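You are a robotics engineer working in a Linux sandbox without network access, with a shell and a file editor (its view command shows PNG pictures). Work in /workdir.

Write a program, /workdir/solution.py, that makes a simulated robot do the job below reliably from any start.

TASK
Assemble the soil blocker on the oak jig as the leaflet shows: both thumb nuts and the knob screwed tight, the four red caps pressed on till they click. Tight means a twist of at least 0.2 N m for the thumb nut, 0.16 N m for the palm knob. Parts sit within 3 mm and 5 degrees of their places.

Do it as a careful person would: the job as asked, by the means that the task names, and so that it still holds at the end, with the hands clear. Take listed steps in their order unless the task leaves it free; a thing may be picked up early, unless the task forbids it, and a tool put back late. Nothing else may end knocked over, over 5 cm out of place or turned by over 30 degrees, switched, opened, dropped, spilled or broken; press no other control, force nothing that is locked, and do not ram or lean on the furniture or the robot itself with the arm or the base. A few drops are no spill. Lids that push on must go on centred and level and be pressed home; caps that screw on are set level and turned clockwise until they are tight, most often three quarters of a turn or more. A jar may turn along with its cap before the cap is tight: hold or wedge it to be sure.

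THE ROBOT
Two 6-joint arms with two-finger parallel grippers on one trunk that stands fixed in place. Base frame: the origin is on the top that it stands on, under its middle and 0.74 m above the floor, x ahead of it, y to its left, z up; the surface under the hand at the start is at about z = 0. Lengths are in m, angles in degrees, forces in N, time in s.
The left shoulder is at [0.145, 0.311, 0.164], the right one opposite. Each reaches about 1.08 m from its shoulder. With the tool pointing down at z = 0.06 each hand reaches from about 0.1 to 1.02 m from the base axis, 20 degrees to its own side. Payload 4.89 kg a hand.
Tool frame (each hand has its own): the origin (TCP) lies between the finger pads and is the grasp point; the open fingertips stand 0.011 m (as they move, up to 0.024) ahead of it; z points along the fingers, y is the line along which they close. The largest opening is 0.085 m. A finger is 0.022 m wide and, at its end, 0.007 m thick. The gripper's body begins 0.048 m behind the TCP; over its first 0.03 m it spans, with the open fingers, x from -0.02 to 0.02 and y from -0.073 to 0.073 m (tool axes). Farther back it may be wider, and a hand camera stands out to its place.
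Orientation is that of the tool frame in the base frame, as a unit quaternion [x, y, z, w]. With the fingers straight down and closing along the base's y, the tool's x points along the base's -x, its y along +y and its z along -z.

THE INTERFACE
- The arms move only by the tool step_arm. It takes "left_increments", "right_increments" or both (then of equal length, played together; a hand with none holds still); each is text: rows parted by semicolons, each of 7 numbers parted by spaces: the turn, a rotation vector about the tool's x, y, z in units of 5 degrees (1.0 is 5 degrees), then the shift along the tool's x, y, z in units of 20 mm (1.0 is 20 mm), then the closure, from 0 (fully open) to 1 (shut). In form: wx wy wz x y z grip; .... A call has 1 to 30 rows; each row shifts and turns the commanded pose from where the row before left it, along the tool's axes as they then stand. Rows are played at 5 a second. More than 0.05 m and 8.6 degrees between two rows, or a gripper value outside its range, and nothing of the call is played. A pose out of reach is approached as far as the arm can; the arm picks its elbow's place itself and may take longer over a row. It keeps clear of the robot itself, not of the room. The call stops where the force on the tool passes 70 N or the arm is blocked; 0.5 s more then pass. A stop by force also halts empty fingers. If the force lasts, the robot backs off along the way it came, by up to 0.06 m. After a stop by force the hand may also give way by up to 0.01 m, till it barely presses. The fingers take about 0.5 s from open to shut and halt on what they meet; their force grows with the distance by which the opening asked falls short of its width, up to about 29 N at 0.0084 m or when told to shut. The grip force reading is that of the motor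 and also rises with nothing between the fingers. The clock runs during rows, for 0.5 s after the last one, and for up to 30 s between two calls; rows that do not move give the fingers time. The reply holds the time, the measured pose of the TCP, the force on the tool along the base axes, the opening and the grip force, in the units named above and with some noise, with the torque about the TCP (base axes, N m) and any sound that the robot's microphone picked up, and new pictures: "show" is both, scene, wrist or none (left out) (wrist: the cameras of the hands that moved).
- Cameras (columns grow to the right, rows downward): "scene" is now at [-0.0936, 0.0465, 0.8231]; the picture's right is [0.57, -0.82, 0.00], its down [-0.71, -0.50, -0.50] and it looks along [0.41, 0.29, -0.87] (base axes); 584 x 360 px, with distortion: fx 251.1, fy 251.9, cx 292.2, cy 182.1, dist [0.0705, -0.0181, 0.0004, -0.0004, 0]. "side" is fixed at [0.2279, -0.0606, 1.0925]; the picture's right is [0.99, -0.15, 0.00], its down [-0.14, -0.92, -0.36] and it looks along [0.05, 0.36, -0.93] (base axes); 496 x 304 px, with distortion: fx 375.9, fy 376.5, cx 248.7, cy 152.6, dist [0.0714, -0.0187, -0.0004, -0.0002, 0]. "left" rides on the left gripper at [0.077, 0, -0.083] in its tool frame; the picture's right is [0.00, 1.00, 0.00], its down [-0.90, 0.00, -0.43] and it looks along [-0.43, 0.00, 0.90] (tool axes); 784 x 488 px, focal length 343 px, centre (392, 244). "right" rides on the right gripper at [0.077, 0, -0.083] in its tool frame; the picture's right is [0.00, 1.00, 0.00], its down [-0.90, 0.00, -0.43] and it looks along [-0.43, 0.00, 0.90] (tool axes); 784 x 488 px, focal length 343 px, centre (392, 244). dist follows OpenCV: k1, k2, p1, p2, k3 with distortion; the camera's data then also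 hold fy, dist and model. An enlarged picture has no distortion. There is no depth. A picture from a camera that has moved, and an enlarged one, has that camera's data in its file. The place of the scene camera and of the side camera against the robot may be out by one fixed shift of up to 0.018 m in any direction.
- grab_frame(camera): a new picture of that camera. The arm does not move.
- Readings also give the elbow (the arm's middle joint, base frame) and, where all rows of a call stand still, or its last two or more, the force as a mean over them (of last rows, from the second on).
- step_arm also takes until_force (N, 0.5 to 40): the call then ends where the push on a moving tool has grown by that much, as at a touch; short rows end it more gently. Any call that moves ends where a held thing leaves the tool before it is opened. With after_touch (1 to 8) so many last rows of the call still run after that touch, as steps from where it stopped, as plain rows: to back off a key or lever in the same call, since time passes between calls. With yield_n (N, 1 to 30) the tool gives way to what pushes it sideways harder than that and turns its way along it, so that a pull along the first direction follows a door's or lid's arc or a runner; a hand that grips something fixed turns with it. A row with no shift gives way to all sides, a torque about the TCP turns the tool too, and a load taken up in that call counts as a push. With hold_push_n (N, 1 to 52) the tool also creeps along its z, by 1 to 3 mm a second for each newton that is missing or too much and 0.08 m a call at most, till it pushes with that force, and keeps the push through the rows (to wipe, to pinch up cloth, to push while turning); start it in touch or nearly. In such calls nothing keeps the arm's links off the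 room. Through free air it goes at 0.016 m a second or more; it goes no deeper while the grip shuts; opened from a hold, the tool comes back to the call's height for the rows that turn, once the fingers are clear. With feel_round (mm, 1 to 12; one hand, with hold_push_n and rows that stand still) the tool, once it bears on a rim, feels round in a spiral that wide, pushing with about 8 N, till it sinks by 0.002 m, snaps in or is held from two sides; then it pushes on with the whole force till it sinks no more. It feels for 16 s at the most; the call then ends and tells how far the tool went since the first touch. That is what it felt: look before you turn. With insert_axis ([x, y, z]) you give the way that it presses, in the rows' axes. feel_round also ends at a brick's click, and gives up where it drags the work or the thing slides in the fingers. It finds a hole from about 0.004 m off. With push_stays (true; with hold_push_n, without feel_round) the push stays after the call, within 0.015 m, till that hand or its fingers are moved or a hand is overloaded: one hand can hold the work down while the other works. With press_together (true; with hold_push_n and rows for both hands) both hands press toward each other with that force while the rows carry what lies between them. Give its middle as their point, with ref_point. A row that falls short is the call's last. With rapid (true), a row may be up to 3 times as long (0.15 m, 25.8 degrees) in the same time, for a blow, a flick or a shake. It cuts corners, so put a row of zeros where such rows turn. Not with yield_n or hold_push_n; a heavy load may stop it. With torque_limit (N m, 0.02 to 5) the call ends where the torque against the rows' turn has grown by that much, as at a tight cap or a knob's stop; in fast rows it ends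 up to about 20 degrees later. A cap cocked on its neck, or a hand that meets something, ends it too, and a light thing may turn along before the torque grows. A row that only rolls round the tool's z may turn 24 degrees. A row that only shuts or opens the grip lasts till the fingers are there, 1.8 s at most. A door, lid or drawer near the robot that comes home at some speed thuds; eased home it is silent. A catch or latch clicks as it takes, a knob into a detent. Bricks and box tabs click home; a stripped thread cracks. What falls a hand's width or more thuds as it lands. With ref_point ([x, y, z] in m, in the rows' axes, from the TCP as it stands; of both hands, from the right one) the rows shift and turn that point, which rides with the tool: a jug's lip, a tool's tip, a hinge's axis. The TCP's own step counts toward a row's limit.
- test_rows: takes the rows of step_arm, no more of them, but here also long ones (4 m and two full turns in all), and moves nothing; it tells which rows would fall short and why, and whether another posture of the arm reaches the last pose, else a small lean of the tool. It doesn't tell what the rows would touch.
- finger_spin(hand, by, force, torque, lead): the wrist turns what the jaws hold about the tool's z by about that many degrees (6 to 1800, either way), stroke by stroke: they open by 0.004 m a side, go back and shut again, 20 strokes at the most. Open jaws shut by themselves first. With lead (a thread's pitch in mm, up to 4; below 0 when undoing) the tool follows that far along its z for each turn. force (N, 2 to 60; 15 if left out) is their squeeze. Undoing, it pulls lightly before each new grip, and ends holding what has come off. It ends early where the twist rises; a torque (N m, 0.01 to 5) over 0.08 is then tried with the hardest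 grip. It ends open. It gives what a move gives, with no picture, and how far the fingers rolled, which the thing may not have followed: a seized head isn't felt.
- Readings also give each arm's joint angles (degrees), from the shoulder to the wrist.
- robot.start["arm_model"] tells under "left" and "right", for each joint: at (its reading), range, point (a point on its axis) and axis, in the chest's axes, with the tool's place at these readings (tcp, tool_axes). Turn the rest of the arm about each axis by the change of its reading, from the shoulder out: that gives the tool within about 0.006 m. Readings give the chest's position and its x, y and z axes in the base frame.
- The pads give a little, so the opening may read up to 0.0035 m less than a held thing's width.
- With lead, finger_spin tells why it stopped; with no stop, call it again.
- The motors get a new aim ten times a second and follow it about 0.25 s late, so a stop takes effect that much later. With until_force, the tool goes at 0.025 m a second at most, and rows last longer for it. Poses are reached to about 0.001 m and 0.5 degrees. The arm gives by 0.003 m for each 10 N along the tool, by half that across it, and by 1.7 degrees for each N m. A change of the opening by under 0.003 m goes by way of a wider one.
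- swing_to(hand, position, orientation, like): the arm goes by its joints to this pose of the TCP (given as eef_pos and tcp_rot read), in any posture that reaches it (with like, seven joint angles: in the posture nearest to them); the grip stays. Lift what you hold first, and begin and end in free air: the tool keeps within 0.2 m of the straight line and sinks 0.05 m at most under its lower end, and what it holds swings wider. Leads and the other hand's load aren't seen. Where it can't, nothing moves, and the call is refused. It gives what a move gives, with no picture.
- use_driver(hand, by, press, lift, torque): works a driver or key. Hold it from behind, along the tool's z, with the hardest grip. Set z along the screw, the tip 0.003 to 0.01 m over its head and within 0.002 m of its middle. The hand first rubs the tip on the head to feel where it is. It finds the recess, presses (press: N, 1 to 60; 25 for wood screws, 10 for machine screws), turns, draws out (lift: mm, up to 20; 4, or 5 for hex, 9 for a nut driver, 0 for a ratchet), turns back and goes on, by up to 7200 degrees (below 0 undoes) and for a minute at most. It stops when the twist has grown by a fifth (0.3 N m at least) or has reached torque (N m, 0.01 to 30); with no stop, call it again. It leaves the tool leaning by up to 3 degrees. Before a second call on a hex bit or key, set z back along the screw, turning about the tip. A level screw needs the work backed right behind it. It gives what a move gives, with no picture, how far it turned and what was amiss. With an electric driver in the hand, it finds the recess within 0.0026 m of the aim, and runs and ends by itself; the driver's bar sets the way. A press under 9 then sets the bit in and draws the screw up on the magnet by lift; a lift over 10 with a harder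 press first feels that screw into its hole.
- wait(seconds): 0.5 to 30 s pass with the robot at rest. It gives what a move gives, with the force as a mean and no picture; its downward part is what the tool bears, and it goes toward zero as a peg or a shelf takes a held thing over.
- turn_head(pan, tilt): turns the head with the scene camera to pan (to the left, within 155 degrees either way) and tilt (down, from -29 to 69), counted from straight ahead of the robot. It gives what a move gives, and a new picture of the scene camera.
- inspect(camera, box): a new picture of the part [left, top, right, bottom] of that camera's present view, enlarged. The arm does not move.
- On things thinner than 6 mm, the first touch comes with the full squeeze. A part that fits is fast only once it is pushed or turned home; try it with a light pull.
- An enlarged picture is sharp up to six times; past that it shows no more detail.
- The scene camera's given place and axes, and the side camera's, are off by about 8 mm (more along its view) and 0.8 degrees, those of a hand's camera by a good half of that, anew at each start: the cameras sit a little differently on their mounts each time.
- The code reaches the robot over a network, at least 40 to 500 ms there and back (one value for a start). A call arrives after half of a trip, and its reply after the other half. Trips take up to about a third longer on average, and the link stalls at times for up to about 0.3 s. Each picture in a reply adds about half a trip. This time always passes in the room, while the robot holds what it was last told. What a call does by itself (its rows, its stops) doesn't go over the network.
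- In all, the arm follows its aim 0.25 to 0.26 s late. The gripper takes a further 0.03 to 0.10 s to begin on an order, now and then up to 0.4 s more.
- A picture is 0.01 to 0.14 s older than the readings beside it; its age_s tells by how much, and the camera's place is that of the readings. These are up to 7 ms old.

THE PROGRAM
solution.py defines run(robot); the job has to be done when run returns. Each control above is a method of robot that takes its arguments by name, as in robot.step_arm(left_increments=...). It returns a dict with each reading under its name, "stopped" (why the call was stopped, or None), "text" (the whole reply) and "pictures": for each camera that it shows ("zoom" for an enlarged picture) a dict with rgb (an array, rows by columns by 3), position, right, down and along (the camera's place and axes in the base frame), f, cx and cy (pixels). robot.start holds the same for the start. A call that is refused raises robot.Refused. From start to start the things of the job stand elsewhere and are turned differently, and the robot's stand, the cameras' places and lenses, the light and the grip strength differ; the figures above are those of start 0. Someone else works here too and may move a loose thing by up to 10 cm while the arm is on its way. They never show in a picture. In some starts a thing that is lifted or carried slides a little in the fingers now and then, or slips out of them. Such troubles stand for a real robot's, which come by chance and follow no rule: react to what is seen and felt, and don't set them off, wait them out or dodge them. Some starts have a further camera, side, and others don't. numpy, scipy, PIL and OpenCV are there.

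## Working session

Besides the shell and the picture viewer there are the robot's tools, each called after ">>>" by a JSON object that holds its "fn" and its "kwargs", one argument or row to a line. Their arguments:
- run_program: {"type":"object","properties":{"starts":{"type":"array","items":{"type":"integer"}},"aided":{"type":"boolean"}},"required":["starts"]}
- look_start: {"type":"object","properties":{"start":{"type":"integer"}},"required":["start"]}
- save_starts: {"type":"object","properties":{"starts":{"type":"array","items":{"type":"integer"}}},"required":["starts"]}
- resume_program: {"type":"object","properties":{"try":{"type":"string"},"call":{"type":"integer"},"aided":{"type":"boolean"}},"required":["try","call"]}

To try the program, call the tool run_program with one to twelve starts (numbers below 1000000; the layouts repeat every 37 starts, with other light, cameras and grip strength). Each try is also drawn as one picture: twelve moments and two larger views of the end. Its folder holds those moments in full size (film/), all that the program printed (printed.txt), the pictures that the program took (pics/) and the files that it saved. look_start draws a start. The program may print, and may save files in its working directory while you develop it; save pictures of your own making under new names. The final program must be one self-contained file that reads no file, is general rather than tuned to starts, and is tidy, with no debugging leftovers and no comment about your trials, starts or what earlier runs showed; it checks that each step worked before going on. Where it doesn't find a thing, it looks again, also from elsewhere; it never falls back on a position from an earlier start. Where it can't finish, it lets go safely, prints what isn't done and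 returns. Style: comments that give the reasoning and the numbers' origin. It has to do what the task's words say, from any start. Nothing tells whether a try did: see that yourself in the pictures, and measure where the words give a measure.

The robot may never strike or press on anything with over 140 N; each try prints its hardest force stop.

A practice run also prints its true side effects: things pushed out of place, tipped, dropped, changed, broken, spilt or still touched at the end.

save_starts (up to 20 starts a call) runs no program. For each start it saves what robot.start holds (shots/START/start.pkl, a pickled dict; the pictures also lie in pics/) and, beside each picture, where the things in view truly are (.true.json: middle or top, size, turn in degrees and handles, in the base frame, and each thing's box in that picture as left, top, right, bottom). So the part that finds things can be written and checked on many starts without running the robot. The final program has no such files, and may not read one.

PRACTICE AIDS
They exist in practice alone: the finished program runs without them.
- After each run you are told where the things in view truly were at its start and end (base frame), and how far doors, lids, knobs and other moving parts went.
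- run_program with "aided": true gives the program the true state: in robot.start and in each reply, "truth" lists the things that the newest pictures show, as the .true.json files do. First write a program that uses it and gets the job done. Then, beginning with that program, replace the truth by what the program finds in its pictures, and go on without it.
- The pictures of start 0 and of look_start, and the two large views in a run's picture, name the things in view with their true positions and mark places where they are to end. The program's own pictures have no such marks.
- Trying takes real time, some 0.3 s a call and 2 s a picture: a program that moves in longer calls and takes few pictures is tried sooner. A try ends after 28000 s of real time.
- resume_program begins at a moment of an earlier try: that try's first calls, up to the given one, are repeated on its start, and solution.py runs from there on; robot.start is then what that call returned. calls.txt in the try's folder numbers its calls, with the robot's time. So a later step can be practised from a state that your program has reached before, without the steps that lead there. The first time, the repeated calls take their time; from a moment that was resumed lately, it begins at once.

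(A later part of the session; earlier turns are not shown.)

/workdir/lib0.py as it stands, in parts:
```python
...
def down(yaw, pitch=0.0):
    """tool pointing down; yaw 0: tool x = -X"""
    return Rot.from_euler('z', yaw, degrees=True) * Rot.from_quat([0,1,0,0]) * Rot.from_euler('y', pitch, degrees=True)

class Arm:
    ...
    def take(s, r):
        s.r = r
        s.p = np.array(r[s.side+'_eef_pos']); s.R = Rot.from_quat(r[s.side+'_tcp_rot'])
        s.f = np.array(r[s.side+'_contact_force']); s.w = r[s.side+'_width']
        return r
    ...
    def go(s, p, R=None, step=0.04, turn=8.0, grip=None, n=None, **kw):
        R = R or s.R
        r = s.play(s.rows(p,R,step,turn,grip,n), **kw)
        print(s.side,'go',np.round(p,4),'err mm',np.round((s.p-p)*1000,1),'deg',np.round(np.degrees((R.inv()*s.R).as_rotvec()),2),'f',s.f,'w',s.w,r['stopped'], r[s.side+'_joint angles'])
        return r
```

View /workdir/v/m1.png

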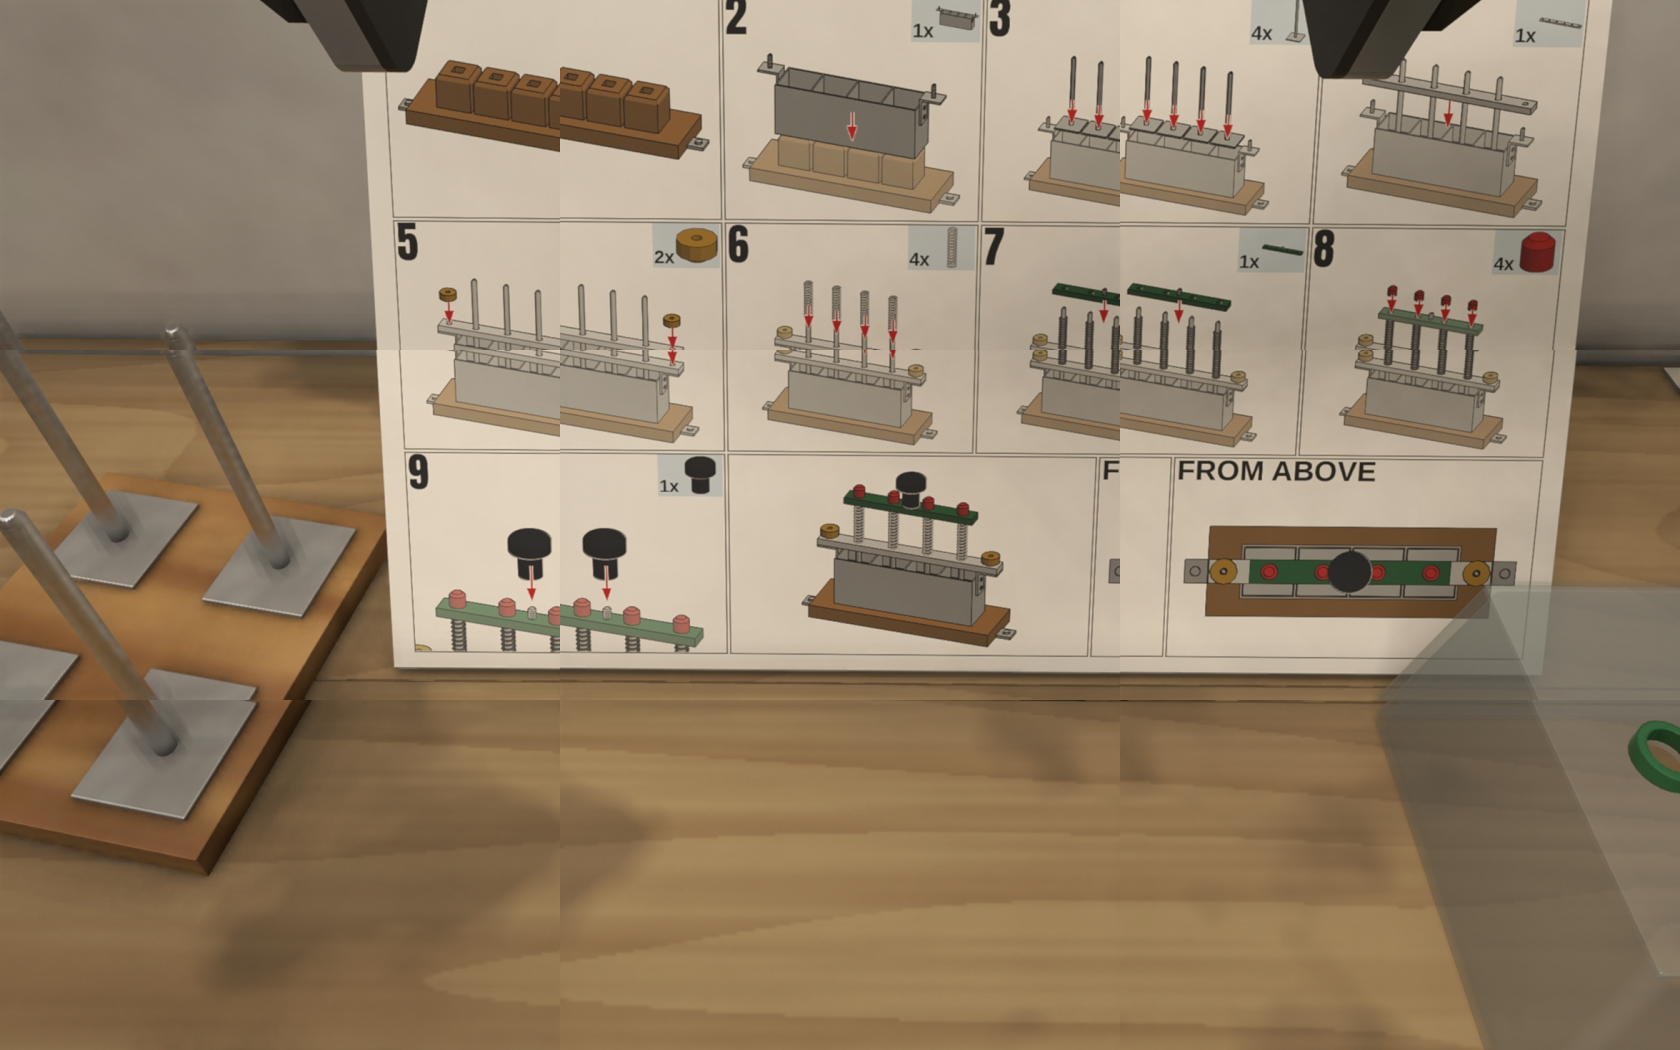

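View /workdir/v/m2.png

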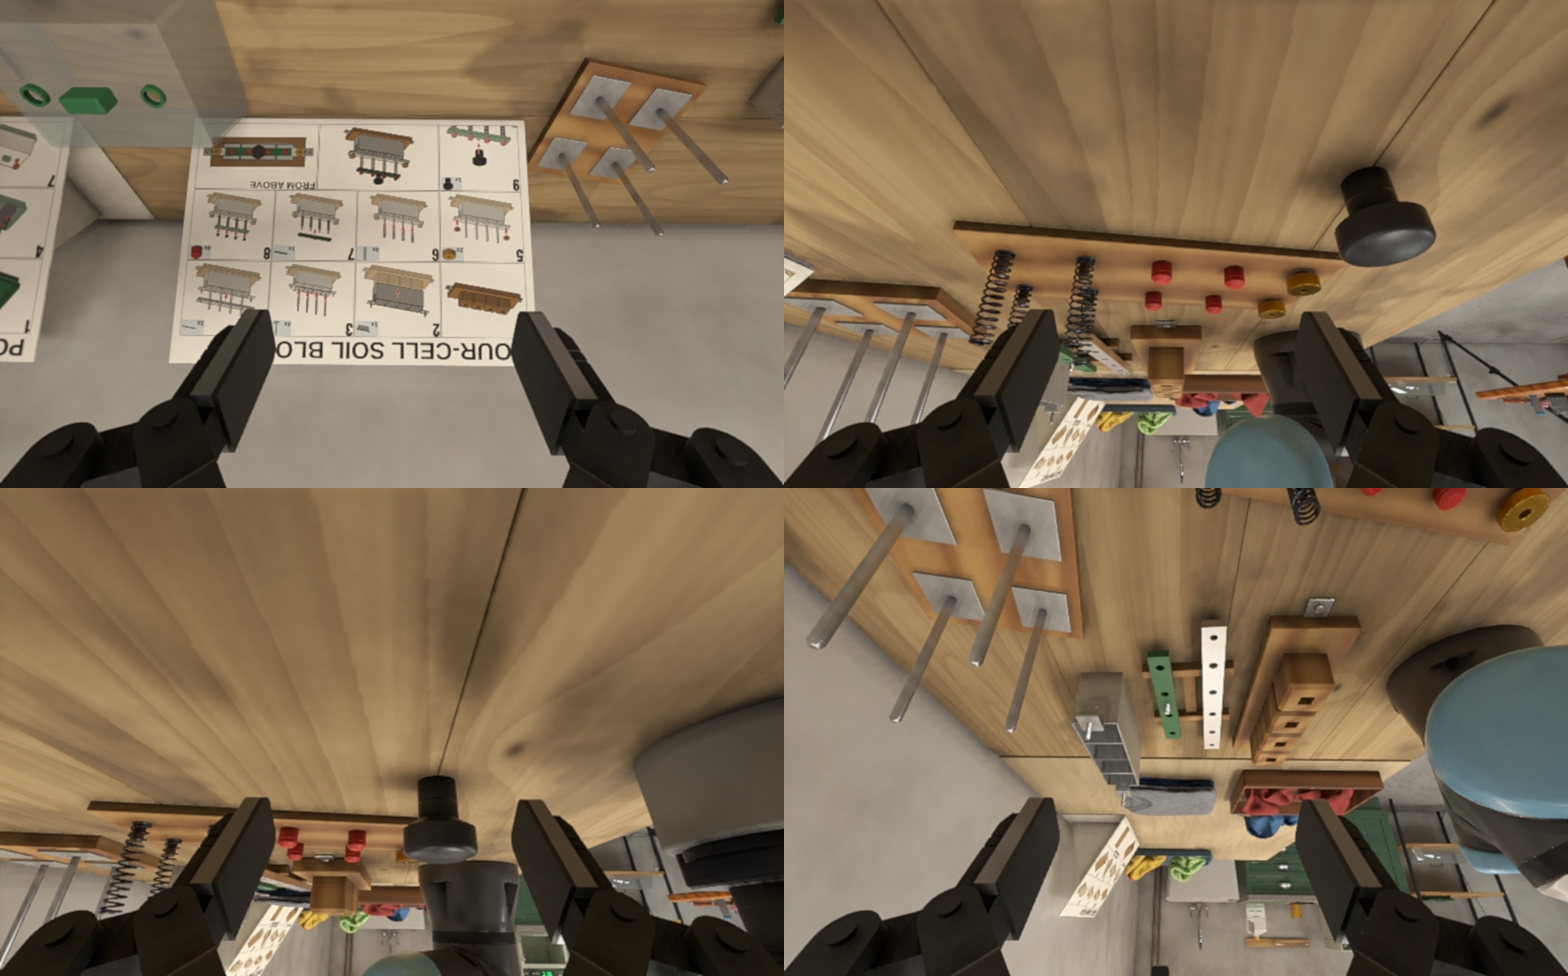

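```bash
cd /workdir; python3 - <<'E'
import json,glob,numpy as np,pickle,collections
D=collections.defaultdict(list)
for s in range(20):
    T={}
    for f in glob.glob(f'shots/{s}/pics/*.true.json'):
        for t in json.load(open(f))['things']:
            T[(t['name'],tuple(t['centre']))]=t
    d=pickle.load(open(f'shots/{s}/start.pkl','rb'))
    g=collections.defaultdict(list)
    for t in T.values(): g[t['name']].append(t)
    line=f"{s:2d} L{np.round(d['left_eef_pos'],2)} f{d['pictures']['left']['f']} "
    for n in ['four-cell mould','guide bar','ejector','spring']:
        c=np.mean([t['centre'] for t in g[n]],0)
        line+=f"| {n[:5]} {c[0]:.3f} {c[1]:.3f} {c[2]:.3f} {g[n][0]['yaw']:.0f} "
    print(line, set(g)-{'four-cell mould','guide bar','ejector','spring','press bar','push cap','thumb nut'}, d['arm_model']['left']['point'][0])
    for n,v in g.items(): D[n]+= [tuple(t['size']) for t in v]
print({k:set(v) for k,v in D.items()})
E
cat lib0.py > solution.py; cat >> solution.py <<'E'
def run(robot):
    L=Arm(robot,'left'); R=Arm(robot,'right')
    def show(tag,r): print(tag, r['time'], r['left_eef_pos'], r['left_tcp_rot'], r['left_contact_force'])
    R.go([0.3,-0.15,0.35],down(0,0))
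    p0=L.p.copy()
    show('start',robot.start)
    show('move',robot.step_arm(left_increments='0 0 0 2 -1 0 0;0 0 0 2 -1 0 0;0 0 0 2 -1 0 0'))
    for k in range(3): show('wait',robot.wait(seconds=0.5))
    show('zero',robot.step_arm(left_increments='0 0 0 0 0 0 0'))
    show('zero',robot.step_arm(left_increments='0 0 0 0 0 0 0'))
    show('move',robot.step_arm(left_increments='0 0 0 -2 1 0 0;0 0 0 -2 1 0 0;0 0 0 -2 1 0 0'))
    show('zero',robot.step_arm(left_increments='0 0 0 0 0 0 0'))
    show('zero',robot.step_arm(left_increments='0 0 0 0 0 0 0'))
    for k in range(5): show('0.2mm',robot.step_arm(left_increments='0 0 0 0.01 0 0 0'))
    for k in range(3): show('0.2deg',robot.step_arm(left_increments='0 0 0.04 0 0 0 0'))
    L.take(robot.wait(seconds=0.5))
    data=[]
    for p,yaw,pitch,roll in [((0.40,0.42,0.24),0,10,0),((0.40,0.30,0.24),-45,0,0),((0.36,0.36,0.22),-90,0,0),((0.33,0.45,0.24),-90,30,0),((0.33,0.35,0.2),-135,0,0),((0.33,0.4,0.24),-180,0,0),
             ((0.35,0.40,0.24),-90,10,20),((0.35,0.40,0.2),0,25,0),((0.35,0.45,0.2),45,0,0),((0.35,0.45,0.22),90,0,0),((0.45,0.45,0.25),0,30,15),((0.32,0.45,0.15),0,15,0)]:
        L.go(p,down(yaw,pitch)*Rot.from_euler('x',roll,degrees=True))
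        a=L.take(robot.wait(seconds=0.7))
        r=L.take(robot.grab_frame(camera='left'))
        show(' a',a);show(' b',r)
        data.append({k:v for k,v in r.items()})
    print(json.dumps(r.get('truth')))
    pickle.dump(data,open('calib.pkl','wb'))
E
```

```text
 0 L[0.42 0.53 0.33] f342.8 | four- 0.494 0.533 0.053 -89 | guide 0.354 0.464 0.019 -85 | eject 0.561 0.273 0.077 -100 | sprin 0.351 0.162 0.041 81  set() [0.06, 0.42, 0.0]
 1 L[0.55 0.59 0.32] f342.8 | four- 0.511 0.509 0.053 -95 | guide 0.371 0.505 0.019 -88 | eject 0.512 0.267 0.077 -85 | sprin 0.358 0.159 0.041 89  set() [0.06, 0.42, 0.0]
 2 L[0.4  0.59 0.35] f342.8 | four- 0.515 0.513 0.053 -95 | guide 0.370 0.515 0.019 -96 | eject 0.532 0.271 0.077 -90 | sprin 0.350 0.136 0.041 71  set() [0.06, 0.42, 0.0]
 3 L[0.42 0.54 0.37] f342.8 | four- 0.530 0.526 0.053 -106 | guide 0.365 0.478 0.019 -88 | eject 0.506 0.269 0.077 -94 | sprin 0.342 0.206 0.041 100  set() [0.06, 0.42, 0.0]
 4 L[0.4  0.51 0.34] f342.8 | four- 0.550 0.504 0.053 -91 | guide 0.392 0.530 0.019 -81 | eject 0.518 0.274 0.077 -90 | sprin 0.318 0.183 0.041 112  set() [0.06, 0.42, 0.0]
 5 L[0.42 0.52 0.3 ] f342.8 | four- 0.522 0.524 0.053 -94 | guide 0.375 0.502 0.019 -96 | eject 0.540 0.279 0.077 -92 | sprin 0.319 0.196 0.041 80  set() [0.06, 0.42, 0.0]
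 6 L[0.49 0.62 0.37] f342.8 | four- 0.550 0.525 0.053 -86 | guide 0.361 0.472 0.019 -85 | eject 0.539 0.268 0.077 -84 | sprin 0.323 0.132 0.041 97  set() [0.06, 0.42, 0.0]
 7 L[0.41 0.51 0.28] f342.8 | four- 0.536 0.516 0.053 -106 | guide 0.363 0.470 0.019 -90 | eject 0.506 0.270 0.077 -93 | sprin 0.317 0.162 0.041 80  set() [0.06, 0.42, 0.0]
 8 L[0.37 0.55 0.36] f342.8 | four- 0.527 0.524 0.053 -87 | guide 0.351 0.517 0.019 -90 | eject 0.488 0.276 0.077 -94 | sprin 0.461 0.103 0.041 90  set() [0.06, 0.42, 0.0]
 9 L[0.42 0.62 0.37] f342.8 | four- 0.533 0.509 0.053 -102 | guide 0.373 0.458 0.019 -87 | eject 0.556 0.272 0.077 -96 | sprin 0.388 0.147 0.041 92  set() [0.06, 0.42, 0.0]
10 L[0.35 0.53 0.27] f342.8 | four- 0.546 0.498 0.053 -97 | guide 0.373 0.510 0.019 -101 | eject 0.507 0.266 0.077 -88 | sprin 0.323 0.154 0.041 68  set() [0.06, 0.42, 0.0]
11 L[0.42 0.65 0.34] f342.8 | four- 0.551 0.510 0.053 -80 | guide 0.395 0.505 0.019 -85 | eject 0.484 0.270 0.077 -94 | sprin 0.430 0.104 0.041 89  set() [0.06, 0.42, 0.0]
12 L[0.36 0.52 0.3 ] f342.8 | four- 0.549 0.525 0.053 -98 | guide 0.388 0.473 0.019 -88 | eject 0.536 0.278 0.077 -93 | sprin 0.456 0.115 0.041 91  set() [0.06, 0.42, 0.0]
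13 L[0.4  0.51 0.36] f342.8 | four- 0.531 0.527 0.053 -88 | guide 0.377 0.532 0.019 -96 | eject 0.499 0.281 0.077 -92 | sprin 0.432 0.120 0.041 93  set() [0.06, 0.42, 0.0]
14 L[0.51 0.57 0.35] f342.8 | four- 0.535 0.526 0.053 -75 | guide 0.355 0.500 0.019 -94 | eject 0.562 0.263 0.077 -91 | sprin 0.357 0.185 0.041 102  set() [0.06, 0.42, 0.0]
15 L[0.47 0.52 0.33] f342.8 | four- 0.499 0.528 0.053 -90 | guide 0.362 0.502 0.019 -88 | eject 0.522 0.273 0.077 -96 | sprin 0.317 0.137 0.041 71  set() [0.06, 0.42, 0.0]
16 L[0.44 0.46 0.31] f342.8 | four- 0.540 0.528 0.053 -74 | guide 0.362 0.482 0.019 -92 | eject 0.551 0.278 0.077 -88 | sprin 0.374 0.239 0.041 93  set() [0.06, 0.42, 0.0]
17 L[0.39 0.6  0.28] f342.8 | four- 0.518 0.522 0.053 -99 | guide 0.349 0.528 0.019 -89 | eject 0.528 0.275 0.077 -94 | sprin 0.360 0.211 0.041 95  set() [0.06, 0.42, 0.0]
18 L[0.52 0.6  0.27] f342.8 | four- 0.527 0.534 0.053 -87 | guide 0.366 0.467 0.019 -88 | eject 0.482 0.280 0.077 -92 | sprin 0.435 0.110 0.041 87  {'palm knob'} [0.06, 0.42, 0.0]
19 L[0.45 0.49 0.34] f342.8 | four- 0.522 0.501 0.053 -88 | guide 0.377 0.472 0.019 -86 | eject 0.507 0.267 0.077 -87 | sprin 0.444 0.110 0.041 90  set() [0.06, 0.42, 0.0]
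{'four-cell mould': {(0.268, 0.054, 0.105)}, 'guide bar': {(0.268, 0.024, 0.01)}, 'press bar': {(0.19, 0.024, 0.022)}, 'ejector': {(0.047, 0.047, 0.142)}, 'spring': {(0.015, 0.015, 0.065)}, 'push cap': {(0.016, 0.016, 0.015)}, 'thumb nut': {(0.026, 0.026, 0.014)}, 'palm knob': {(0.042, 0.042, 0.046)}}
```

>>> {"fn": "run_program", "kwargs": {
  "starts": [0],
  "aided": true
}}

```text
start 0: the program crashed; ended at 25 s after 22 calls; force stops 0; side effects: none; picture: runs/004_start0/film.png
truly, at the start (base frame, m): four-cell mould middle [0.494, 0.533, 0.053], turned -89.0 degrees; guide bar middle [0.354, 0.464, 0.019], turned -85.0 degrees; press bar middle [0.414, 0.468, 0.025], turned -85.0 degrees; ejector middle [0.529, 0.319, 0.077], turned -100.0 degrees; spring middle [0.328, 0.198, 0.041], turned 81.0 degrees; ejector middle [0.608, 0.305, 0.077], turned -100.0 degrees; spring middle [0.318, 0.135, 0.041], turned 81.0 degrees; ejector middle [0.515, 0.24, 0.077], turned -100.0 degrees; spring middle [0.384, 0.189, 0.041], turned 81.0 degrees; ejector middle [0.594, 0.226, 0.077], turned -100.0 degrees; spring middle [0.374, 0.126, 0.041], turned 81.0 degrees; push cap middle [0.215, 0.216, 0.016], turned 81.0 degrees; push cap middle [0.205, 0.152, 0.016], turned 81.0 degrees; push cap middle [0.271, 0.207, 0.016], turned 81.0 degrees; push cap middle [0.261, 0.143, 0.016], turned 81.0 degrees; thumb nut middle [0.159, 0.224, 0.015], turned 81.0 degrees
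truly, at the end (base frame, m): four-cell mould middle [0.494, 0.533, 0.053], turned -89.0 degrees; guide bar middle [0.354, 0.464, 0.019], turned -85.0 degrees; press bar middle [0.414, 0.468, 0.025], turned -85.0 degrees; ejector middle [0.529, 0.319, 0.077], turned -100.0 degrees; spring middle [0.328, 0.198, 0.041], turned 81.0 degrees; ejector middle [0.608, 0.305, 0.077], turned -100.0 degrees; spring middle [0.318, 0.135, 0.041], turned 81.0 degrees; ejector middle [0.515, 0.24, 0.077], turned -100.0 degrees; spring middle [0.384, 0.189, 0.041], turned 81.0 degrees; ejector middle [0.594, 0.226, 0.077], turned -100.0 degrees; spring middle [0.374, 0.126, 0.041], turned 81.0 degrees; push cap middle [0.215, 0.216, 0.016], turned 81.0 degrees; push cap middle [0.205, 0.152, 0.016], turned 81.0 degrees; push cap middle [0.271, 0.207, 0.016], turned 81.0 degrees; push cap middle [0.261, 0.143, 0.016], turned 81.0 degrees; thumb nut middle [0.159, 0.224, 0.015], turned 81.0 degrees
right go [ 0.3  -0.15  0.35] err mm [ 0.3 -0.1  0.9] deg [-0.34 -0.11  0.  ] f [-0.1 -0.3  0. ] w 0.0854 None [26.4, -21.5, 0.0, 106.7, 85.3, 89.8, 26.4]
start 0.0 [0.4172, 0.5285, 0.331] [0.0, 1.0, 0.0, 0.0] [-0.1, 0.6, 1.0]
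move 3.4 [0.2987, 0.468, 0.329] [0.0, 1.0, 0.0, 0.001] [-0.2, 0.5, 0.6]
wait 4.7 [0.2988, 0.468, 0.3289] [0.0, 1.0, 0.0, 0.0] [0.9, -0.5, 0.2]
wait 6.0 [0.2987, 0.468, 0.3289] [0.0, 1.0, 0.0, 0.0] [-0.1, 0.5, 0.4]
wait 7.2 [0.2988, 0.468, 0.3289] [0.0, 1.0, 0.0, 0.0] [-0.5, -0.2, -0.4]
zero 8.2 [0.2988, 0.468, 0.3289] [0.0, 1.0, 0.0, 0.0] [0.2, 0.0, 0.0]
zero 9.1 [0.2988, 0.468, 0.3289] [0.0, 1.0, 0.0, 0.0] [0.3, -0.6, -0.3]
move 10.5 [0.4173, 0.5274, 0.3315] [0.0, 1.0, -0.001, -0.002] [0.3, -0.3, -0.2]
zero 11.4 [0.4172, 0.5276, 0.3314] [0.0, 1.0, 0.0, 0.0] [-0.8, 0.7, -0.7]
zero 12.4 [0.4172, 0.5276, 0.3313] [0.0, 1.0, 0.0, 0.0] [0.0, -0.7, -0.7]
0.2mm 13.4 [0.4172, 0.5276, 0.3314] [0.0, 1.0, 0.0, 0.0] [0.0, 0.5, -0.6]
0.2mm 14.3 [0.4165, 0.5285, 0.3313] [0.0, 1.0, 0.0, 0.0] [0.3, -0.9, -0.1]
0.2mm 15.3 [0.4166, 0.5285, 0.3313] [0.0, 1.0, 0.0, 0.0] [-0.9, -0.8, 1.0]
0.2mm 16.3 [0.4166, 0.5285, 0.3313] [0.0, 1.0, 0.0, 0.0] [-0.3, -1.2, -0.4]
0.2mm 17.2 [0.4161, 0.5294, 0.3312] [0.0, 1.0, 0.0, 0.0] [0.4, -0.6, -0.5]
0.2deg 18.2 [0.4153, 0.5288, 0.3313] [0.0, 1.0, 0.0, 0.0] [-1.0, 0.4, 0.0]
0.2deg 19.1 [0.4154, 0.5288, 0.3312] [0.004, 1.0, 0.0, 0.0] [0.4, -0.1, -0.3]
0.2deg 20.1 [0.4158, 0.528, 0.3311] [0.004, 1.0, 0.0, 0.0] [0.6, 1.1, -0.2]
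left go [0.4  0.42 0.24] err mm [-0.3  1.1 -0.2] deg [-0.24  0.21  0.09] f [ 0.  -0.3  0.1] w 0.085 None [-20.6, -17.1, 0.0, 118.3, 91.7, 93.7, -20.4]
Traceback (most recent call last):
  File "solution.py", line 61, in run
    r=L.take(robot.grab_frame(camera='left'))
  File "solution.py", line 14, in take
    s.p = np.array(r[s.side+'_eef_pos']); s.R = Rot.from_quat(r[s.side+'_tcp_rot'])
                   ~^^^^^^^^^^^^^^^^^^^
KeyError: 'left_eef_pos'
```

```bash
cd /workdir; cat lib0.py > solution.py; cat >> solution.py <<'E'
def run(robot):
    L=Arm(robot,'left'); R=Arm(robot,'right')
    R.go([0.3,-0.15,0.35],down(0,0))
    data=[]
    for p,yaw,pitch,roll in [((0.40,0.42,0.24),0,10,0),((0.40,0.30,0.24),-45,0,0),((0.36,0.36,0.22),-90,0,0),((0.38,0.45,0.24),-90,30,0),((0.36,0.35,0.22),-135,0,0),((0.36,0.4,0.24),-170,0,0),
             ((0.40,0.40,0.24),-90,10,20),((0.37,0.40,0.2),0,25,0),((0.35,0.45,0.2),45,0,0),((0.35,0.45,0.22),90,0,0),((0.45,0.45,0.25),0,30,15),((0.32,0.45,0.15),0,15,0)]:
        L.go(p,down(yaw,pitch)*Rot.from_euler('x',roll,degrees=True))
        a=L.take(robot.wait(seconds=0.5))
        r=robot.grab_frame(camera='left')
        data.append((a,r))
    print(r['text'], r.keys())
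    print([t['name'] for t in r.get('truth')])
    pickle.dump(data,open('calib.pkl','wb'))
E
```

```text
(no output)
```

>>> {"fn": "run_program", "kwargs": {
  "starts": [0],
  "aided": true
}}

```text
start 0: the program ran to its end; ended at 47 s after 37 calls; force stops 0; side effects: none; picture: runs/005_start0/film.png
truly, at the start (base frame, m): four-cell mould middle [0.494, 0.533, 0.053], turned -89.0 degrees; guide bar middle [0.354, 0.464, 0.019], turned -85.0 degrees; press bar middle [0.414, 0.468, 0.025], turned -85.0 degrees; ejector middle [0.529, 0.319, 0.077], turned -100.0 degrees; spring middle [0.328, 0.198, 0.041], turned 81.0 degrees; ejector middle [0.608, 0.305, 0.077], turned -100.0 degrees; spring middle [0.318, 0.135, 0.041], turned 81.0 degrees; ejector middle [0.515, 0.24, 0.077], turned -100.0 degrees; spring middle [0.384, 0.189, 0.041], turned 81.0 degrees; ejector middle [0.594, 0.226, 0.077], turned -100.0 degrees; spring middle [0.374, 0.126, 0.041], turned 81.0 degrees; push cap middle [0.215, 0.216, 0.016], turned 81.0 degrees; push cap middle [0.205, 0.152, 0.016], turned 81.0 degrees; push cap middle [0.271, 0.207, 0.016], turned 81.0 degrees; push cap middle [0.261, 0.143, 0.016], turned 81.0 degrees; thumb nut middle [0.159, 0.224, 0.015], turned 81.0 degrees
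truly, at the end (base frame, m): four-cell mould middle [0.494, 0.533, 0.053], turned -89.0 degrees; guide bar middle [0.354, 0.464, 0.019], turned -85.0 degrees; press bar middle [0.414, 0.468, 0.025], turned -85.0 degrees; ejector middle [0.529, 0.319, 0.077], turned -100.0 degrees; spring middle [0.328, 0.198, 0.041], turned 81.0 degrees; ejector middle [0.608, 0.305, 0.077], turned -100.0 degrees; spring middle [0.318, 0.135, 0.041], turned 81.0 degrees; ejector middle [0.515, 0.24, 0.077], turned -100.0 degrees; spring middle [0.384, 0.189, 0.041], turned 81.0 degrees; ejector middle [0.594, 0.226, 0.077], turned -100.0 degrees; spring middle [0.374, 0.126, 0.041], turned 81.0 degrees; push cap middle [0.215, 0.216, 0.016], turned 81.0 degrees; push cap middle [0.205, 0.152, 0.016], turned 81.0 degrees; push cap middle [0.271, 0.207, 0.016], turned 81.0 degrees; push cap middle [0.261, 0.143, 0.016], turned 81.0 degrees; thumb nut middle [0.159, 0.224, 0.015], turned 81.0 degrees
right go [ 0.3  -0.15  0.35] err mm [ 0.7 -0.2  1.3] deg [-0.11  0.    0.  ] f [ 1.3 -0.4  0.7] w 0.0854 None [26.5, -21.4, 0.0, 106.5, 85.2, 89.9, 26.5]
left go [0.4  0.42 0.24] err mm [ 0.1 -1.  -1.3] deg [-0.1   0.1  -0.12] f [-0.1  0.2  0.8] w 0.085 None [-20.3, -17.0, 0.0, 118.3, 91.9, 93.6, -19.9]
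left go [0.4  0.3  0.24] err mm [-0.8  0.5  1.2] deg [-0.17  0.19  0.18] f [-0.9 -0.3 -0.2] w 0.085 None [-2.3, -20.6, 0.0, 122.2, 101.5, 90.2, -47.5]
left go [0.36 0.36 0.22] err mm [ 0.1 -0.5 -1.4] deg [-0.24 -0.08  0.32] f [-0.6 -0.3  0.3] w 0.085 None [-14.7, -29.7, 0.0, 130.4, 100.8, 89.8, -105.0]
left go [0.38 0.45 0.24] err mm [ 0.3 -0.1  1.1] deg [ 0.1  -0.26 -0.06] f [-1.2 -0.3  0.3] w 0.085 None [-8.1, -23.8, 0.0, 130.0, 110.6, 119.3, -99.3]
left go [0.36 0.35 0.22] err mm [-0.9  0.2  0.9] deg [-0.39  0.34  0.08] f [-0.1 -0.3  0.9] w 0.085 None [-12.9, -29.8, 0.0, 130.2, 100.8, 89.8, -148.0]
left go [0.36 0.4  0.24] err mm [  1.6 -19.8  -7.6] deg [  0.34   0.03 -13.18] f [ 0.4 -0.3  0. ] w 0.085 None [-18.4, -30.3, 0.0, 128.6, 98.3, 90.3, -175.2]
left go [0.4  0.4  0.24] err mm [ 0.5  1.  -0.1] deg [0.27 0.06 0.05] f [-0.3  0.9 -0.6] w 0.085 None [-10.4, -9.5, 0.0, 112.5, 84.4, 102.9, -96.5]
left go [0.37 0.4  0.2 ] err mm [-0.2  0.  -0.5] deg [ 0.05 -0.18 -0.22] f [ 0.5 -0.2  0. ] w 0.085 None [-16.2, -10.0, 0.0, 118.3, 84.3, 96.7, -14.5]
left go [0.35 0.45 0.2 ] err mm [-0.8 -0.6 -0.1] deg [ 0.21  0.09 -0.03] f [-0.1  0.9  0.3] w 0.085 None [-33.5, -32.1, 0.0, 134.2, 102.0, 89.8, 11.6]
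left go [0.35 0.45 0.22] err mm [-0.3  0.1  0.1] deg [ 0.    0.16 -0.16] f [ 0.5 -1.2  0.2] w 0.085 None [-33.5, -32.6, 0.0, 131.4, 98.7, 89.9, 56.7]
left go [0.45 0.45 0.25] err mm [ 0.8 -1.3  1. ] deg [-0.12 -0.02  0.42] f [0.6 0.  0.8] w 0.085 None [-25.2, 4.1, 0.0, 97.6, 68.5, 88.5, -22.1]
left go [0.32 0.45 0.15] err mm [1.  1.1 0. ] deg [ 0.26  0.17 -0.2 ] f [-0.4  0.5  0.5] w 0.085 None [-29.9, -22.5, 0.0, 135.0, 99.2, 97.3, -28.9]
taken dict_keys(['stopped', 'text', 'taken', 'truth', 'pictures'])
['four-cell mould', 'guide bar', 'press bar', 'ejector', 'spring', 'ejector', 'spring', 'ejector', 'spring', 'ejector', 'spring', 'push cap', 'push cap', 'push cap', 'push cap', 'thumb nut']
```

```bash
cd /workdir; ls runs/005_start0; cat > ba0.py <<'E'
import numpy as np, cv2, pickle, sys, time
from scipy.spatial.transform import Rotation as Rot
from scipy.optimize import least_squares
def cam(pic):
    R=np.array([pic['right'],pic['down'],pic['along']]).T
    U,_,V=np.linalg.svd(R); return U@V, np.array(pic['position'])
def tracks(pics):
    sift=cv2.SIFT_create(nfeatures=4000,contrastThreshold=0.01,enable_precise_upscale=True)
    F=[]
    for pic in pics:
        g=cv2.cvtColor(pic['rgb'],cv2.COLOR_RGB2GRAY)
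        m=np.full(g.shape,255,np.uint8); m[300:,:300]=0; m[300:,490:]=0
        k,d=sift.detectAndCompute(g,m)
        F.append((np.array([q.pt for q in k]),d,np.array([q.size for q in k])))
    M=[]
    bf=cv2.BFMatcher()
    for i in range(len(pics)):
        for j in range(i):
            for a,b in bf.knnMatch(F[i][1],F[j][1],k=2):
                if a.distance<0.75*b.distance: M.append((i,j,*F[i][0][a.queryIdx],*F[j][0][a.trainIdx],F[i][2][a.queryIdx]))
    return np.array(M)
def resid(x,M,Rs,ps,f,pts=False):
    dR=Rot.from_rotvec(x[:3]).as_matrix(); R=Rs@dR; p=ps+Rs@x[3:6]
    f=f*(1+(x[6] if len(x)>6 else 0)); k=x[7] if len(x)>7 else 0
    c=np.array([391.5,243.5])+(x[8:10] if len(x)>8 else 0)
    def ray(i,uv):
        n=(uv-c)/f; n=n*(1+k*(n**2).sum(1,keepdims=True))
        d=np.einsum('nij,nj->ni',R[i],np.c_[n,np.ones(len(n))]); return p[i],d/np.linalg.norm(d,axis=1,keepdims=True)
    p1,d1=ray(M[:,0].astype(int),M[:,2:4]); p2,d2=ray(M[:,1].astype(int),M[:,4:6])
    n=np.cross(d1,d2); s=np.linalg.norm(n,axis=1); b=p2-p1
    t1=(np.cross(b,d2)*n).sum(1)/s**2; t2=(np.cross(b,d1)*n).sum(1)/s**2
    if pts: return (p1+d1*t1[:,None]+p2+d2*t2[:,None])/2, s
    return (b*n).sum(1)/s/np.hypot(t1,t2)*f
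if __name__=='__main__':
    data=pickle.load(open(sys.argv[1],'rb'))
    pics=[r['pictures']['left'] for a,r in data]
    for a,r in data[:3]:
        R,p=cam(r['pictures']['left']); Rt=Rot.from_quat(a['left_tcp_rot']).as_matrix()
        print(Rt.T@(p-a['left_eef_pos']), (Rt.T@R)[:,2])
    t=time.time(); M=tracks(pics); print(len(M),time.time()-t)
    Rs=np.array([cam(p)[0] for p in pics]); ps=np.array([cam(p)[1] for p in pics]); f=pics[0]['f']
    r=resid(np.zeros(6),M,Rs,ps,f); P,s=resid(np.zeros(6),M,Rs,ps,f,True)
    M=M[(abs(r)<15)&(s>0.1)&(abs(P[:,2]-0.05)<0.2)]
    print(len(M))
    for n in (6,7,8,10):
        x=np.zeros(n)
        for sc in (3,1,0.3):
            o=least_squares(resid,x,args=(M,Rs,ps,f),loss='cauchy',f_scale=sc,x_scale='jac'); x=o.x
        r=resid(x,M,Rs,ps,f); P,s=resid(x,M,Rs,ps,f,True); ok=abs(r)<1
        h,e=np.histogram(P[ok,2],np.arange(-0.01,0.01,0.0005))
        print(n,np.degrees(x[:3]).round(3),(x[3:6]*1000).round(2),x[6:].round(4),'med',np.median(abs(r)).round(3),ok.sum(),'table',np.median(P[ok&(abs(P[:,2])<0.003),2]).round(5))
        cov=np.linalg.inv(o.jac.T@o.jac)*0.3**2; print('   sd',np.degrees(np.sqrt(np.diag(cov))[:3]).round(3),(np.sqrt(np.diag(cov))[3:6]*1000).round(2),np.sqrt(np.diag(cov))[6:].round(4))
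E
python3 ba0.py runs/005_start0/calib.pkl
```

```text
calib.pkl
calls.txt
film
film.png
pics
printed.txt
solution.py
[ 0.07711529 -0.00046093 -0.08390077] [-0.43069317 -0.00115275  0.90249768]
[ 0.07652197 -0.00052599 -0.08365842] [-4.30150236e-01  5.58321402e-04  9.02757145e-01]
[ 0.07630031  0.00012122 -0.08379969] [-4.30819397e-01 -4.71808246e-04  9.02438045e-01]
7666 5.42061185836792
3895
6 [ 0.439 -0.115 -0.269] [ 3.89 -0.57  3.19] [] med 0.379 2941 table 0.00051
   sd [0.014 0.011 0.01 ] [0.06 0.08 0.07] []
7 [ 0.439 -0.114 -0.271] [ 3.89 -0.57  3.42] [-0.0009] med 0.379 2944 table 0.00052
   sd [0.014 0.011 0.01 ] [0.06 0.08 0.21] [0.0008]
8 [ 0.446 -0.114 -0.272] [ 3.89 -0.53  3.28] [-0.0005 -0.0007] med 0.377 2945 table 0.0005
   sd [0.015 0.011 0.01 ] [0.06 0.09 0.24] [0.0008 0.0005]
10 [ 0.432 -0.089 -0.271] [ 4.07 -0.51  3.32] [-7.000e-04 -3.000e-04  3.809e-01  1.102e-01] med 0.378 2955 table 0.00052
   sd [0.025 0.015 0.01 ] [0.09 0.12 0.26] [0.0008 0.0005 0.1395 0.2037]
```

```bash
cd /workdir; cat > t1.py <<'E'
from ba0 import *
data=pickle.load(open('runs/005_start0/calib.pkl','rb'))
A=[];b=[]
for a,r in data:
    R,p=cam(r['pictures']['left']); Rt=Rot.from_quat(a['left_tcp_rot']).as_matrix()
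    print((Rt.T@(p-a['left_eef_pos'])*1000).round(2), Rot.from_matrix(Rt.T@R).as_euler('YZX',degrees=True).round(2), r['pictures']['left']['age_s'])
    A.append(np.c_[R,np.eye(3)]); b.append(p-a['left_eef_pos'])
A=np.vstack(A);b=np.hstack(b); x=np.linalg.lstsq(A,b,rcond=None)[0]; print(x*1000, ((A@x-b)*1000).round(2).reshape(-1,3))
pics=[r['pictures']['left'] for a,r in data]
M=tracks(pics)
Rs=np.array([cam(p)[0] for p in pics]); ps=np.array([cam(p)[1] for p in pics]); f=pics[0]['f']
x=np.r_[np.radians([0.439,-0.115,-0.269]),np.array([3.89,-0.57,3.19])/1000]
r=resid(x,M,Rs,ps,f); P,s=resid(x,M,Rs,ps,f,True)
M=M[(abs(r)<2)&(s>0.1)&(abs(P[:,2]-0.05)<0.2)]
r=resid(x,M,Rs,ps,f)
for lo,hi in ((0,2.5),(2.5,4),(4,8),(8,100)):
    k=(M[:,6]>lo)&(M[:,6]<=hi); print(lo,hi,k.sum(),np.median(abs(r[k])))
def res2(y):
    d=y[6:].reshape(-1,6)
    return np.r_[resid(y[:6],M,Rs@Rot.from_rotvec(d[:,:3]).as_matrix(),ps+d[:,3:],f),(d/np.array([.003]*3+[.001]*3)).ravel()*0.3]
o=least_squares(res2,np.r_[x,np.zeros(6*len(pics))],loss='soft_l1',f_scale=0.4,x_scale=1e-3)
print(np.median(abs(o.fun[:len(M)])),np.degrees(o.x[:3]),o.x[3:6]*1000); d=o.x[6:].reshape(-1,6); print(np.c_[np.degrees(d[:,:3]),d[:,3:]*1000].round(2))
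E
python3 t1.py
```

```text
[ 77.12  -0.46 -83.9 ] [-148.02   89.92  122.51] 0.019
[ 76.52  -0.53 -83.66] [ 131.18   89.92 -156.66] 0.032
[ 76.3    0.12 -83.8 ] [-145.99   89.97  120.47] 0.045
[ 7.694e+01 -7.000e-02 -8.387e+01] [ 117.54   89.87 -143.04] 0.035
[ 76.63   0.33 -83.79] [169.69  89.87 164.79] 0.038
[ 76.83   0.53 -83.66] [-170.41   89.91  144.82] 0.018
[ 76.28  -0.54 -83.61] [ 122.8    89.95 -148.19] 0.042
[ 77.01  -0.59 -83.6 ] [-140.4    89.92  114.89] 0.019
[ 77.21  -0.19 -83.94] [-145.38   89.94  119.95] 0.019
[ 77.34   0.32 -83.78] [-151.99   89.89  126.51] 0.032
[ 77.74  -0.86 -83.7 ] [  3.25  89.97 -28.73] 0.013
[ 77.23  -0.62 -83.81] [167.04  89.92 167.48] 0.013
[-5.84412348e-02 -3.37859786e+01 -1.07750967e+02 -3.07469480e-02
 -5.37858666e-01  1.07068826e+00] [[-0.03  0.01 -0.16]
 [ 0.06  0.01  0.15]
 [-0.15  0.07 -0.05]
 [-0.11 -0.    0.04]
 [-0.01 -0.17 -0.03]
 [-0.04 -0.05  0.01]
 [ 0.14  0.05  0.3 ]
 [-0.31  0.15  0.21]
 [ 0.09 -0.06 -0.07]
 [ 0.14 -0.06  0.02]
 [ 0.17 -0.06 -0.35]
 [ 0.04  0.11 -0.07]]
0 2.5 450 0.3083174024462524
2.5 4 697 0.2621210255350976
4 8 993 0.2509901551420856
8 100 1207 0.3500609196918723
0.2713658622832885 [ 0.44186796 -0.12674518 -0.1989281 ] [ 3.87226914 -0.73276159  3.96794649]
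[[ 0.1  -0.04 -0.04  0.58  0.25  0.19]
 [ 0.06 -0.04 -0.02  0.08 -0.01  0.13]
 [ 0.01  0.03  0.03 -0.24  0.01 -0.14]
 [-0.15  0.04 -0.02 -0.25  0.49  0.17]
 [ 0.06 -0.03 -0.   -0.05 -0.35  0.08]
 [ 0.01  0.03  0.01 -0.33  0.18 -0.24]
 [ 0.    0.06  0.03 -0.1   0.07  0.07]
 [ 0.04 -0.03 -0.    0.16  0.15  0.2 ]
 [-0.06 -0.01  0.04 -0.41 -0.47 -0.05]
 [-0.13 -0.01 -0.03  0.05 -0.66 -0.12]
 [-0.02  0.01  0.01 -0.04 -0.03 -0.26]
 [ 0.06 -0.01  0.    0.62  0.3  -0.02]]
```

```bash
cd /workdir; cat runs/003_start0/pics/002_right.json; echo; cat runs/003_start0/pics/003_zoom.json; echo;  cat runs/003_start0/pics/011_zoom.json; echo; python3 -c "
import cv2; print(cv2.imread('runs/003_start0/pics/003_zoom.png').shape)"; cat runs/003_start0/pics/00[4-9]_zoom.json | tr '}' '\n' | cut -c1-150
```

```text
{"position": [0.3154, -0.0014, 0.4057], "right": [-0.0009, 1.0, 0.0004], "down": [0.638, 0.0002, 0.77], "along": [0.77, 0.001, -0.638], "f": 342.8, "cx": 392.0, "cy": 244.0, "age_s": 0.032}
{"position": [0.3155, -0.0014, 0.4056], "right": [-0.0008, 1.0, -0.0], "down": [0.6381, 0.0006, 0.7699], "along": [0.7699, 0.0006, -0.6381], "f": 1454.7, "cx": 1028.5, "cy": 1035.4, "age_s": 0.042}
{"position": [0.3155, -0.0014, 0.4056], "right": [-0.0009, 1.0, -0.0], "down": [0.6382, 0.0006, 0.7698], "along": [0.7698, 0.0007, -0.6382], "f": 1454.7, "cx": -329.4, "cy": 101.8, "age_s": 0.022}
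(488, 784, 3)
{"position": [0.3155, -0.0014, 0.4056], "right": [-0.0009, 1.0, -0.0], "down": [0.6382, 0.0006, 0.7698], "along": [0.7698, 0.0007, -0.6382], "f": 1454
{"position": [0.3155, -0.0014, 0.4056], "right": [-0.0009, 1.0, -0.0], "down": [0.6383, 0.0006, 0.7697], "along": [0.7697, 0.0007, -0.6383], "f": 1454
{"position": [0.3155, -0.0014, 0.4056], "right": [-0.0009, 1.0, -0.0], "down": [0.6382, 0.0006, 0.7698], "along": [0.7698, 0.0008, -0.6382], "f": 1454
{"position": [0.3155, -0.0014, 0.4056], "right": [-0.0009, 1.0, -0.0], "down": [0.6383, 0.0006, 0.7698], "along": [0.7698, 0.0007, -0.6383], "f": 1454
{"position": [0.3155, -0.0014, 0.4056], "right": [-0.0009, 1.0, -0.0], "down": [0.6382, 0.0006, 0.7698], "along": [0.7698, 0.0007, -0.6382], "f": 1454
{"position": [0.3155, -0.0014, 0.4056], "right": [-0.001, 1.0, -0.0], "down": [0.6382, 0.0006, 0.7698], "along": [0.7698, 0.0008, -0.6382], "f": 1454.
```

```bash
cd /workdir; cat lib0.py > solution.py; cat >> solution.py <<'E'
def run(robot):
    L=Arm(robot,'left'); R=Arm(robot,'right')
    L.go([0.26,0.45,0.2],down(0,0))
    log=[]
    for ax in (3,4,5):
        for sg in [1]*16+[-1]*16:
            row=[0]*7; row[ax]=sg*0.01
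            r=robot.step_arm(left_increments=' '.join(map(str,row)))
            log.append((ax,sg,r['left_eef_pos'],r['left_tcp_rot'],r['left_joint angles']))
    rng=np.random.default_rng(0)
    for k in range(40):
        row=np.zeros(7); row[3:6]=rng.normal(size=3)*0.3
        t=lambda r:' '.join('%.4f'%v for v in r)
        r=robot.step_arm(left_increments=t(row)+';'+t(-row)+';0 0 0 0 0 0 0')
        log.append((6,row[3:6],r['left_eef_pos'],r['left_tcp_rot'],r['left_joint angles']))
    pickle.dump(log,open('log.pkl','wb'))
E
```

```text
(no output)
```

>>> {"fn": "run_program", "kwargs": {
  "starts": [0]
}}

```text
start 0: the program ran to its end; ended at 149 s after 137 calls; force stops 0; side effects: none; picture: runs/006_start0/film.png
truly, at the start (base frame, m): four-cell mould middle [0.494, 0.533, 0.053], turned -89.0 degrees; guide bar middle [0.354, 0.464, 0.019], turned -85.0 degrees; press bar middle [0.414, 0.468, 0.025], turned -85.0 degrees; ejector middle [0.529, 0.319, 0.077], turned -100.0 degrees; spring middle [0.328, 0.198, 0.041], turned 81.0 degrees; ejector middle [0.608, 0.305, 0.077], turned -100.0 degrees; spring middle [0.318, 0.135, 0.041], turned 81.0 degrees; ejector middle [0.515, 0.24, 0.077], turned -100.0 degrees; spring middle [0.384, 0.189, 0.041], turned 81.0 degrees; ejector middle [0.594, 0.226, 0.077], turned -100.0 degrees; spring middle [0.374, 0.126, 0.041], turned 81.0 degrees; push cap middle [0.215, 0.216, 0.016], turned 81.0 degrees; push cap middle [0.205, 0.152, 0.016], turned 81.0 degrees; push cap middle [0.271, 0.207, 0.016], turned 81.0 degrees; push cap middle [0.261, 0.143, 0.016], turned 81.0 degrees; thumb nut middle [0.159, 0.224, 0.015], turned 81.0 degrees
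truly, at the end (base frame, m): four-cell mould middle [0.494, 0.533, 0.053], turned -89.0 degrees; guide bar middle [0.354, 0.464, 0.019], turned -85.0 degrees; press bar middle [0.414, 0.468, 0.025], turned -85.0 degrees; ejector middle [0.529, 0.319, 0.077], turned -100.0 degrees; spring middle [0.328, 0.198, 0.041], turned 81.0 degrees; ejector middle [0.608, 0.305, 0.077], turned -100.0 degrees; spring middle [0.318, 0.135, 0.041], turned 81.0 degrees; ejector middle [0.515, 0.24, 0.077], turned -100.0 degrees; spring middle [0.384, 0.189, 0.041], turned 81.0 degrees; ejector middle [0.594, 0.226, 0.077], turned -100.0 degrees; spring middle [0.374, 0.126, 0.041], turned 81.0 degrees; push cap middle [0.215, 0.216, 0.016], turned 81.0 degrees; push cap middle [0.205, 0.152, 0.016], turned 81.0 degrees; push cap middle [0.271, 0.207, 0.016], turned 81.0 degrees; push cap middle [0.261, 0.143, 0.016], turned 81.0 degrees; thumb nut middle [0.159, 0.224, 0.015], turned 81.0 degrees
left go [0.26 0.45 0.2 ] err mm [ 1.3 -0.1  0.3] deg [ 0.   -0.23  0.  ] f [0.2 0.2 0.3] w 0.085 None [-49.8, -53.0, 0.0, 139.7, 86.9, 89.9, -49.8]
```

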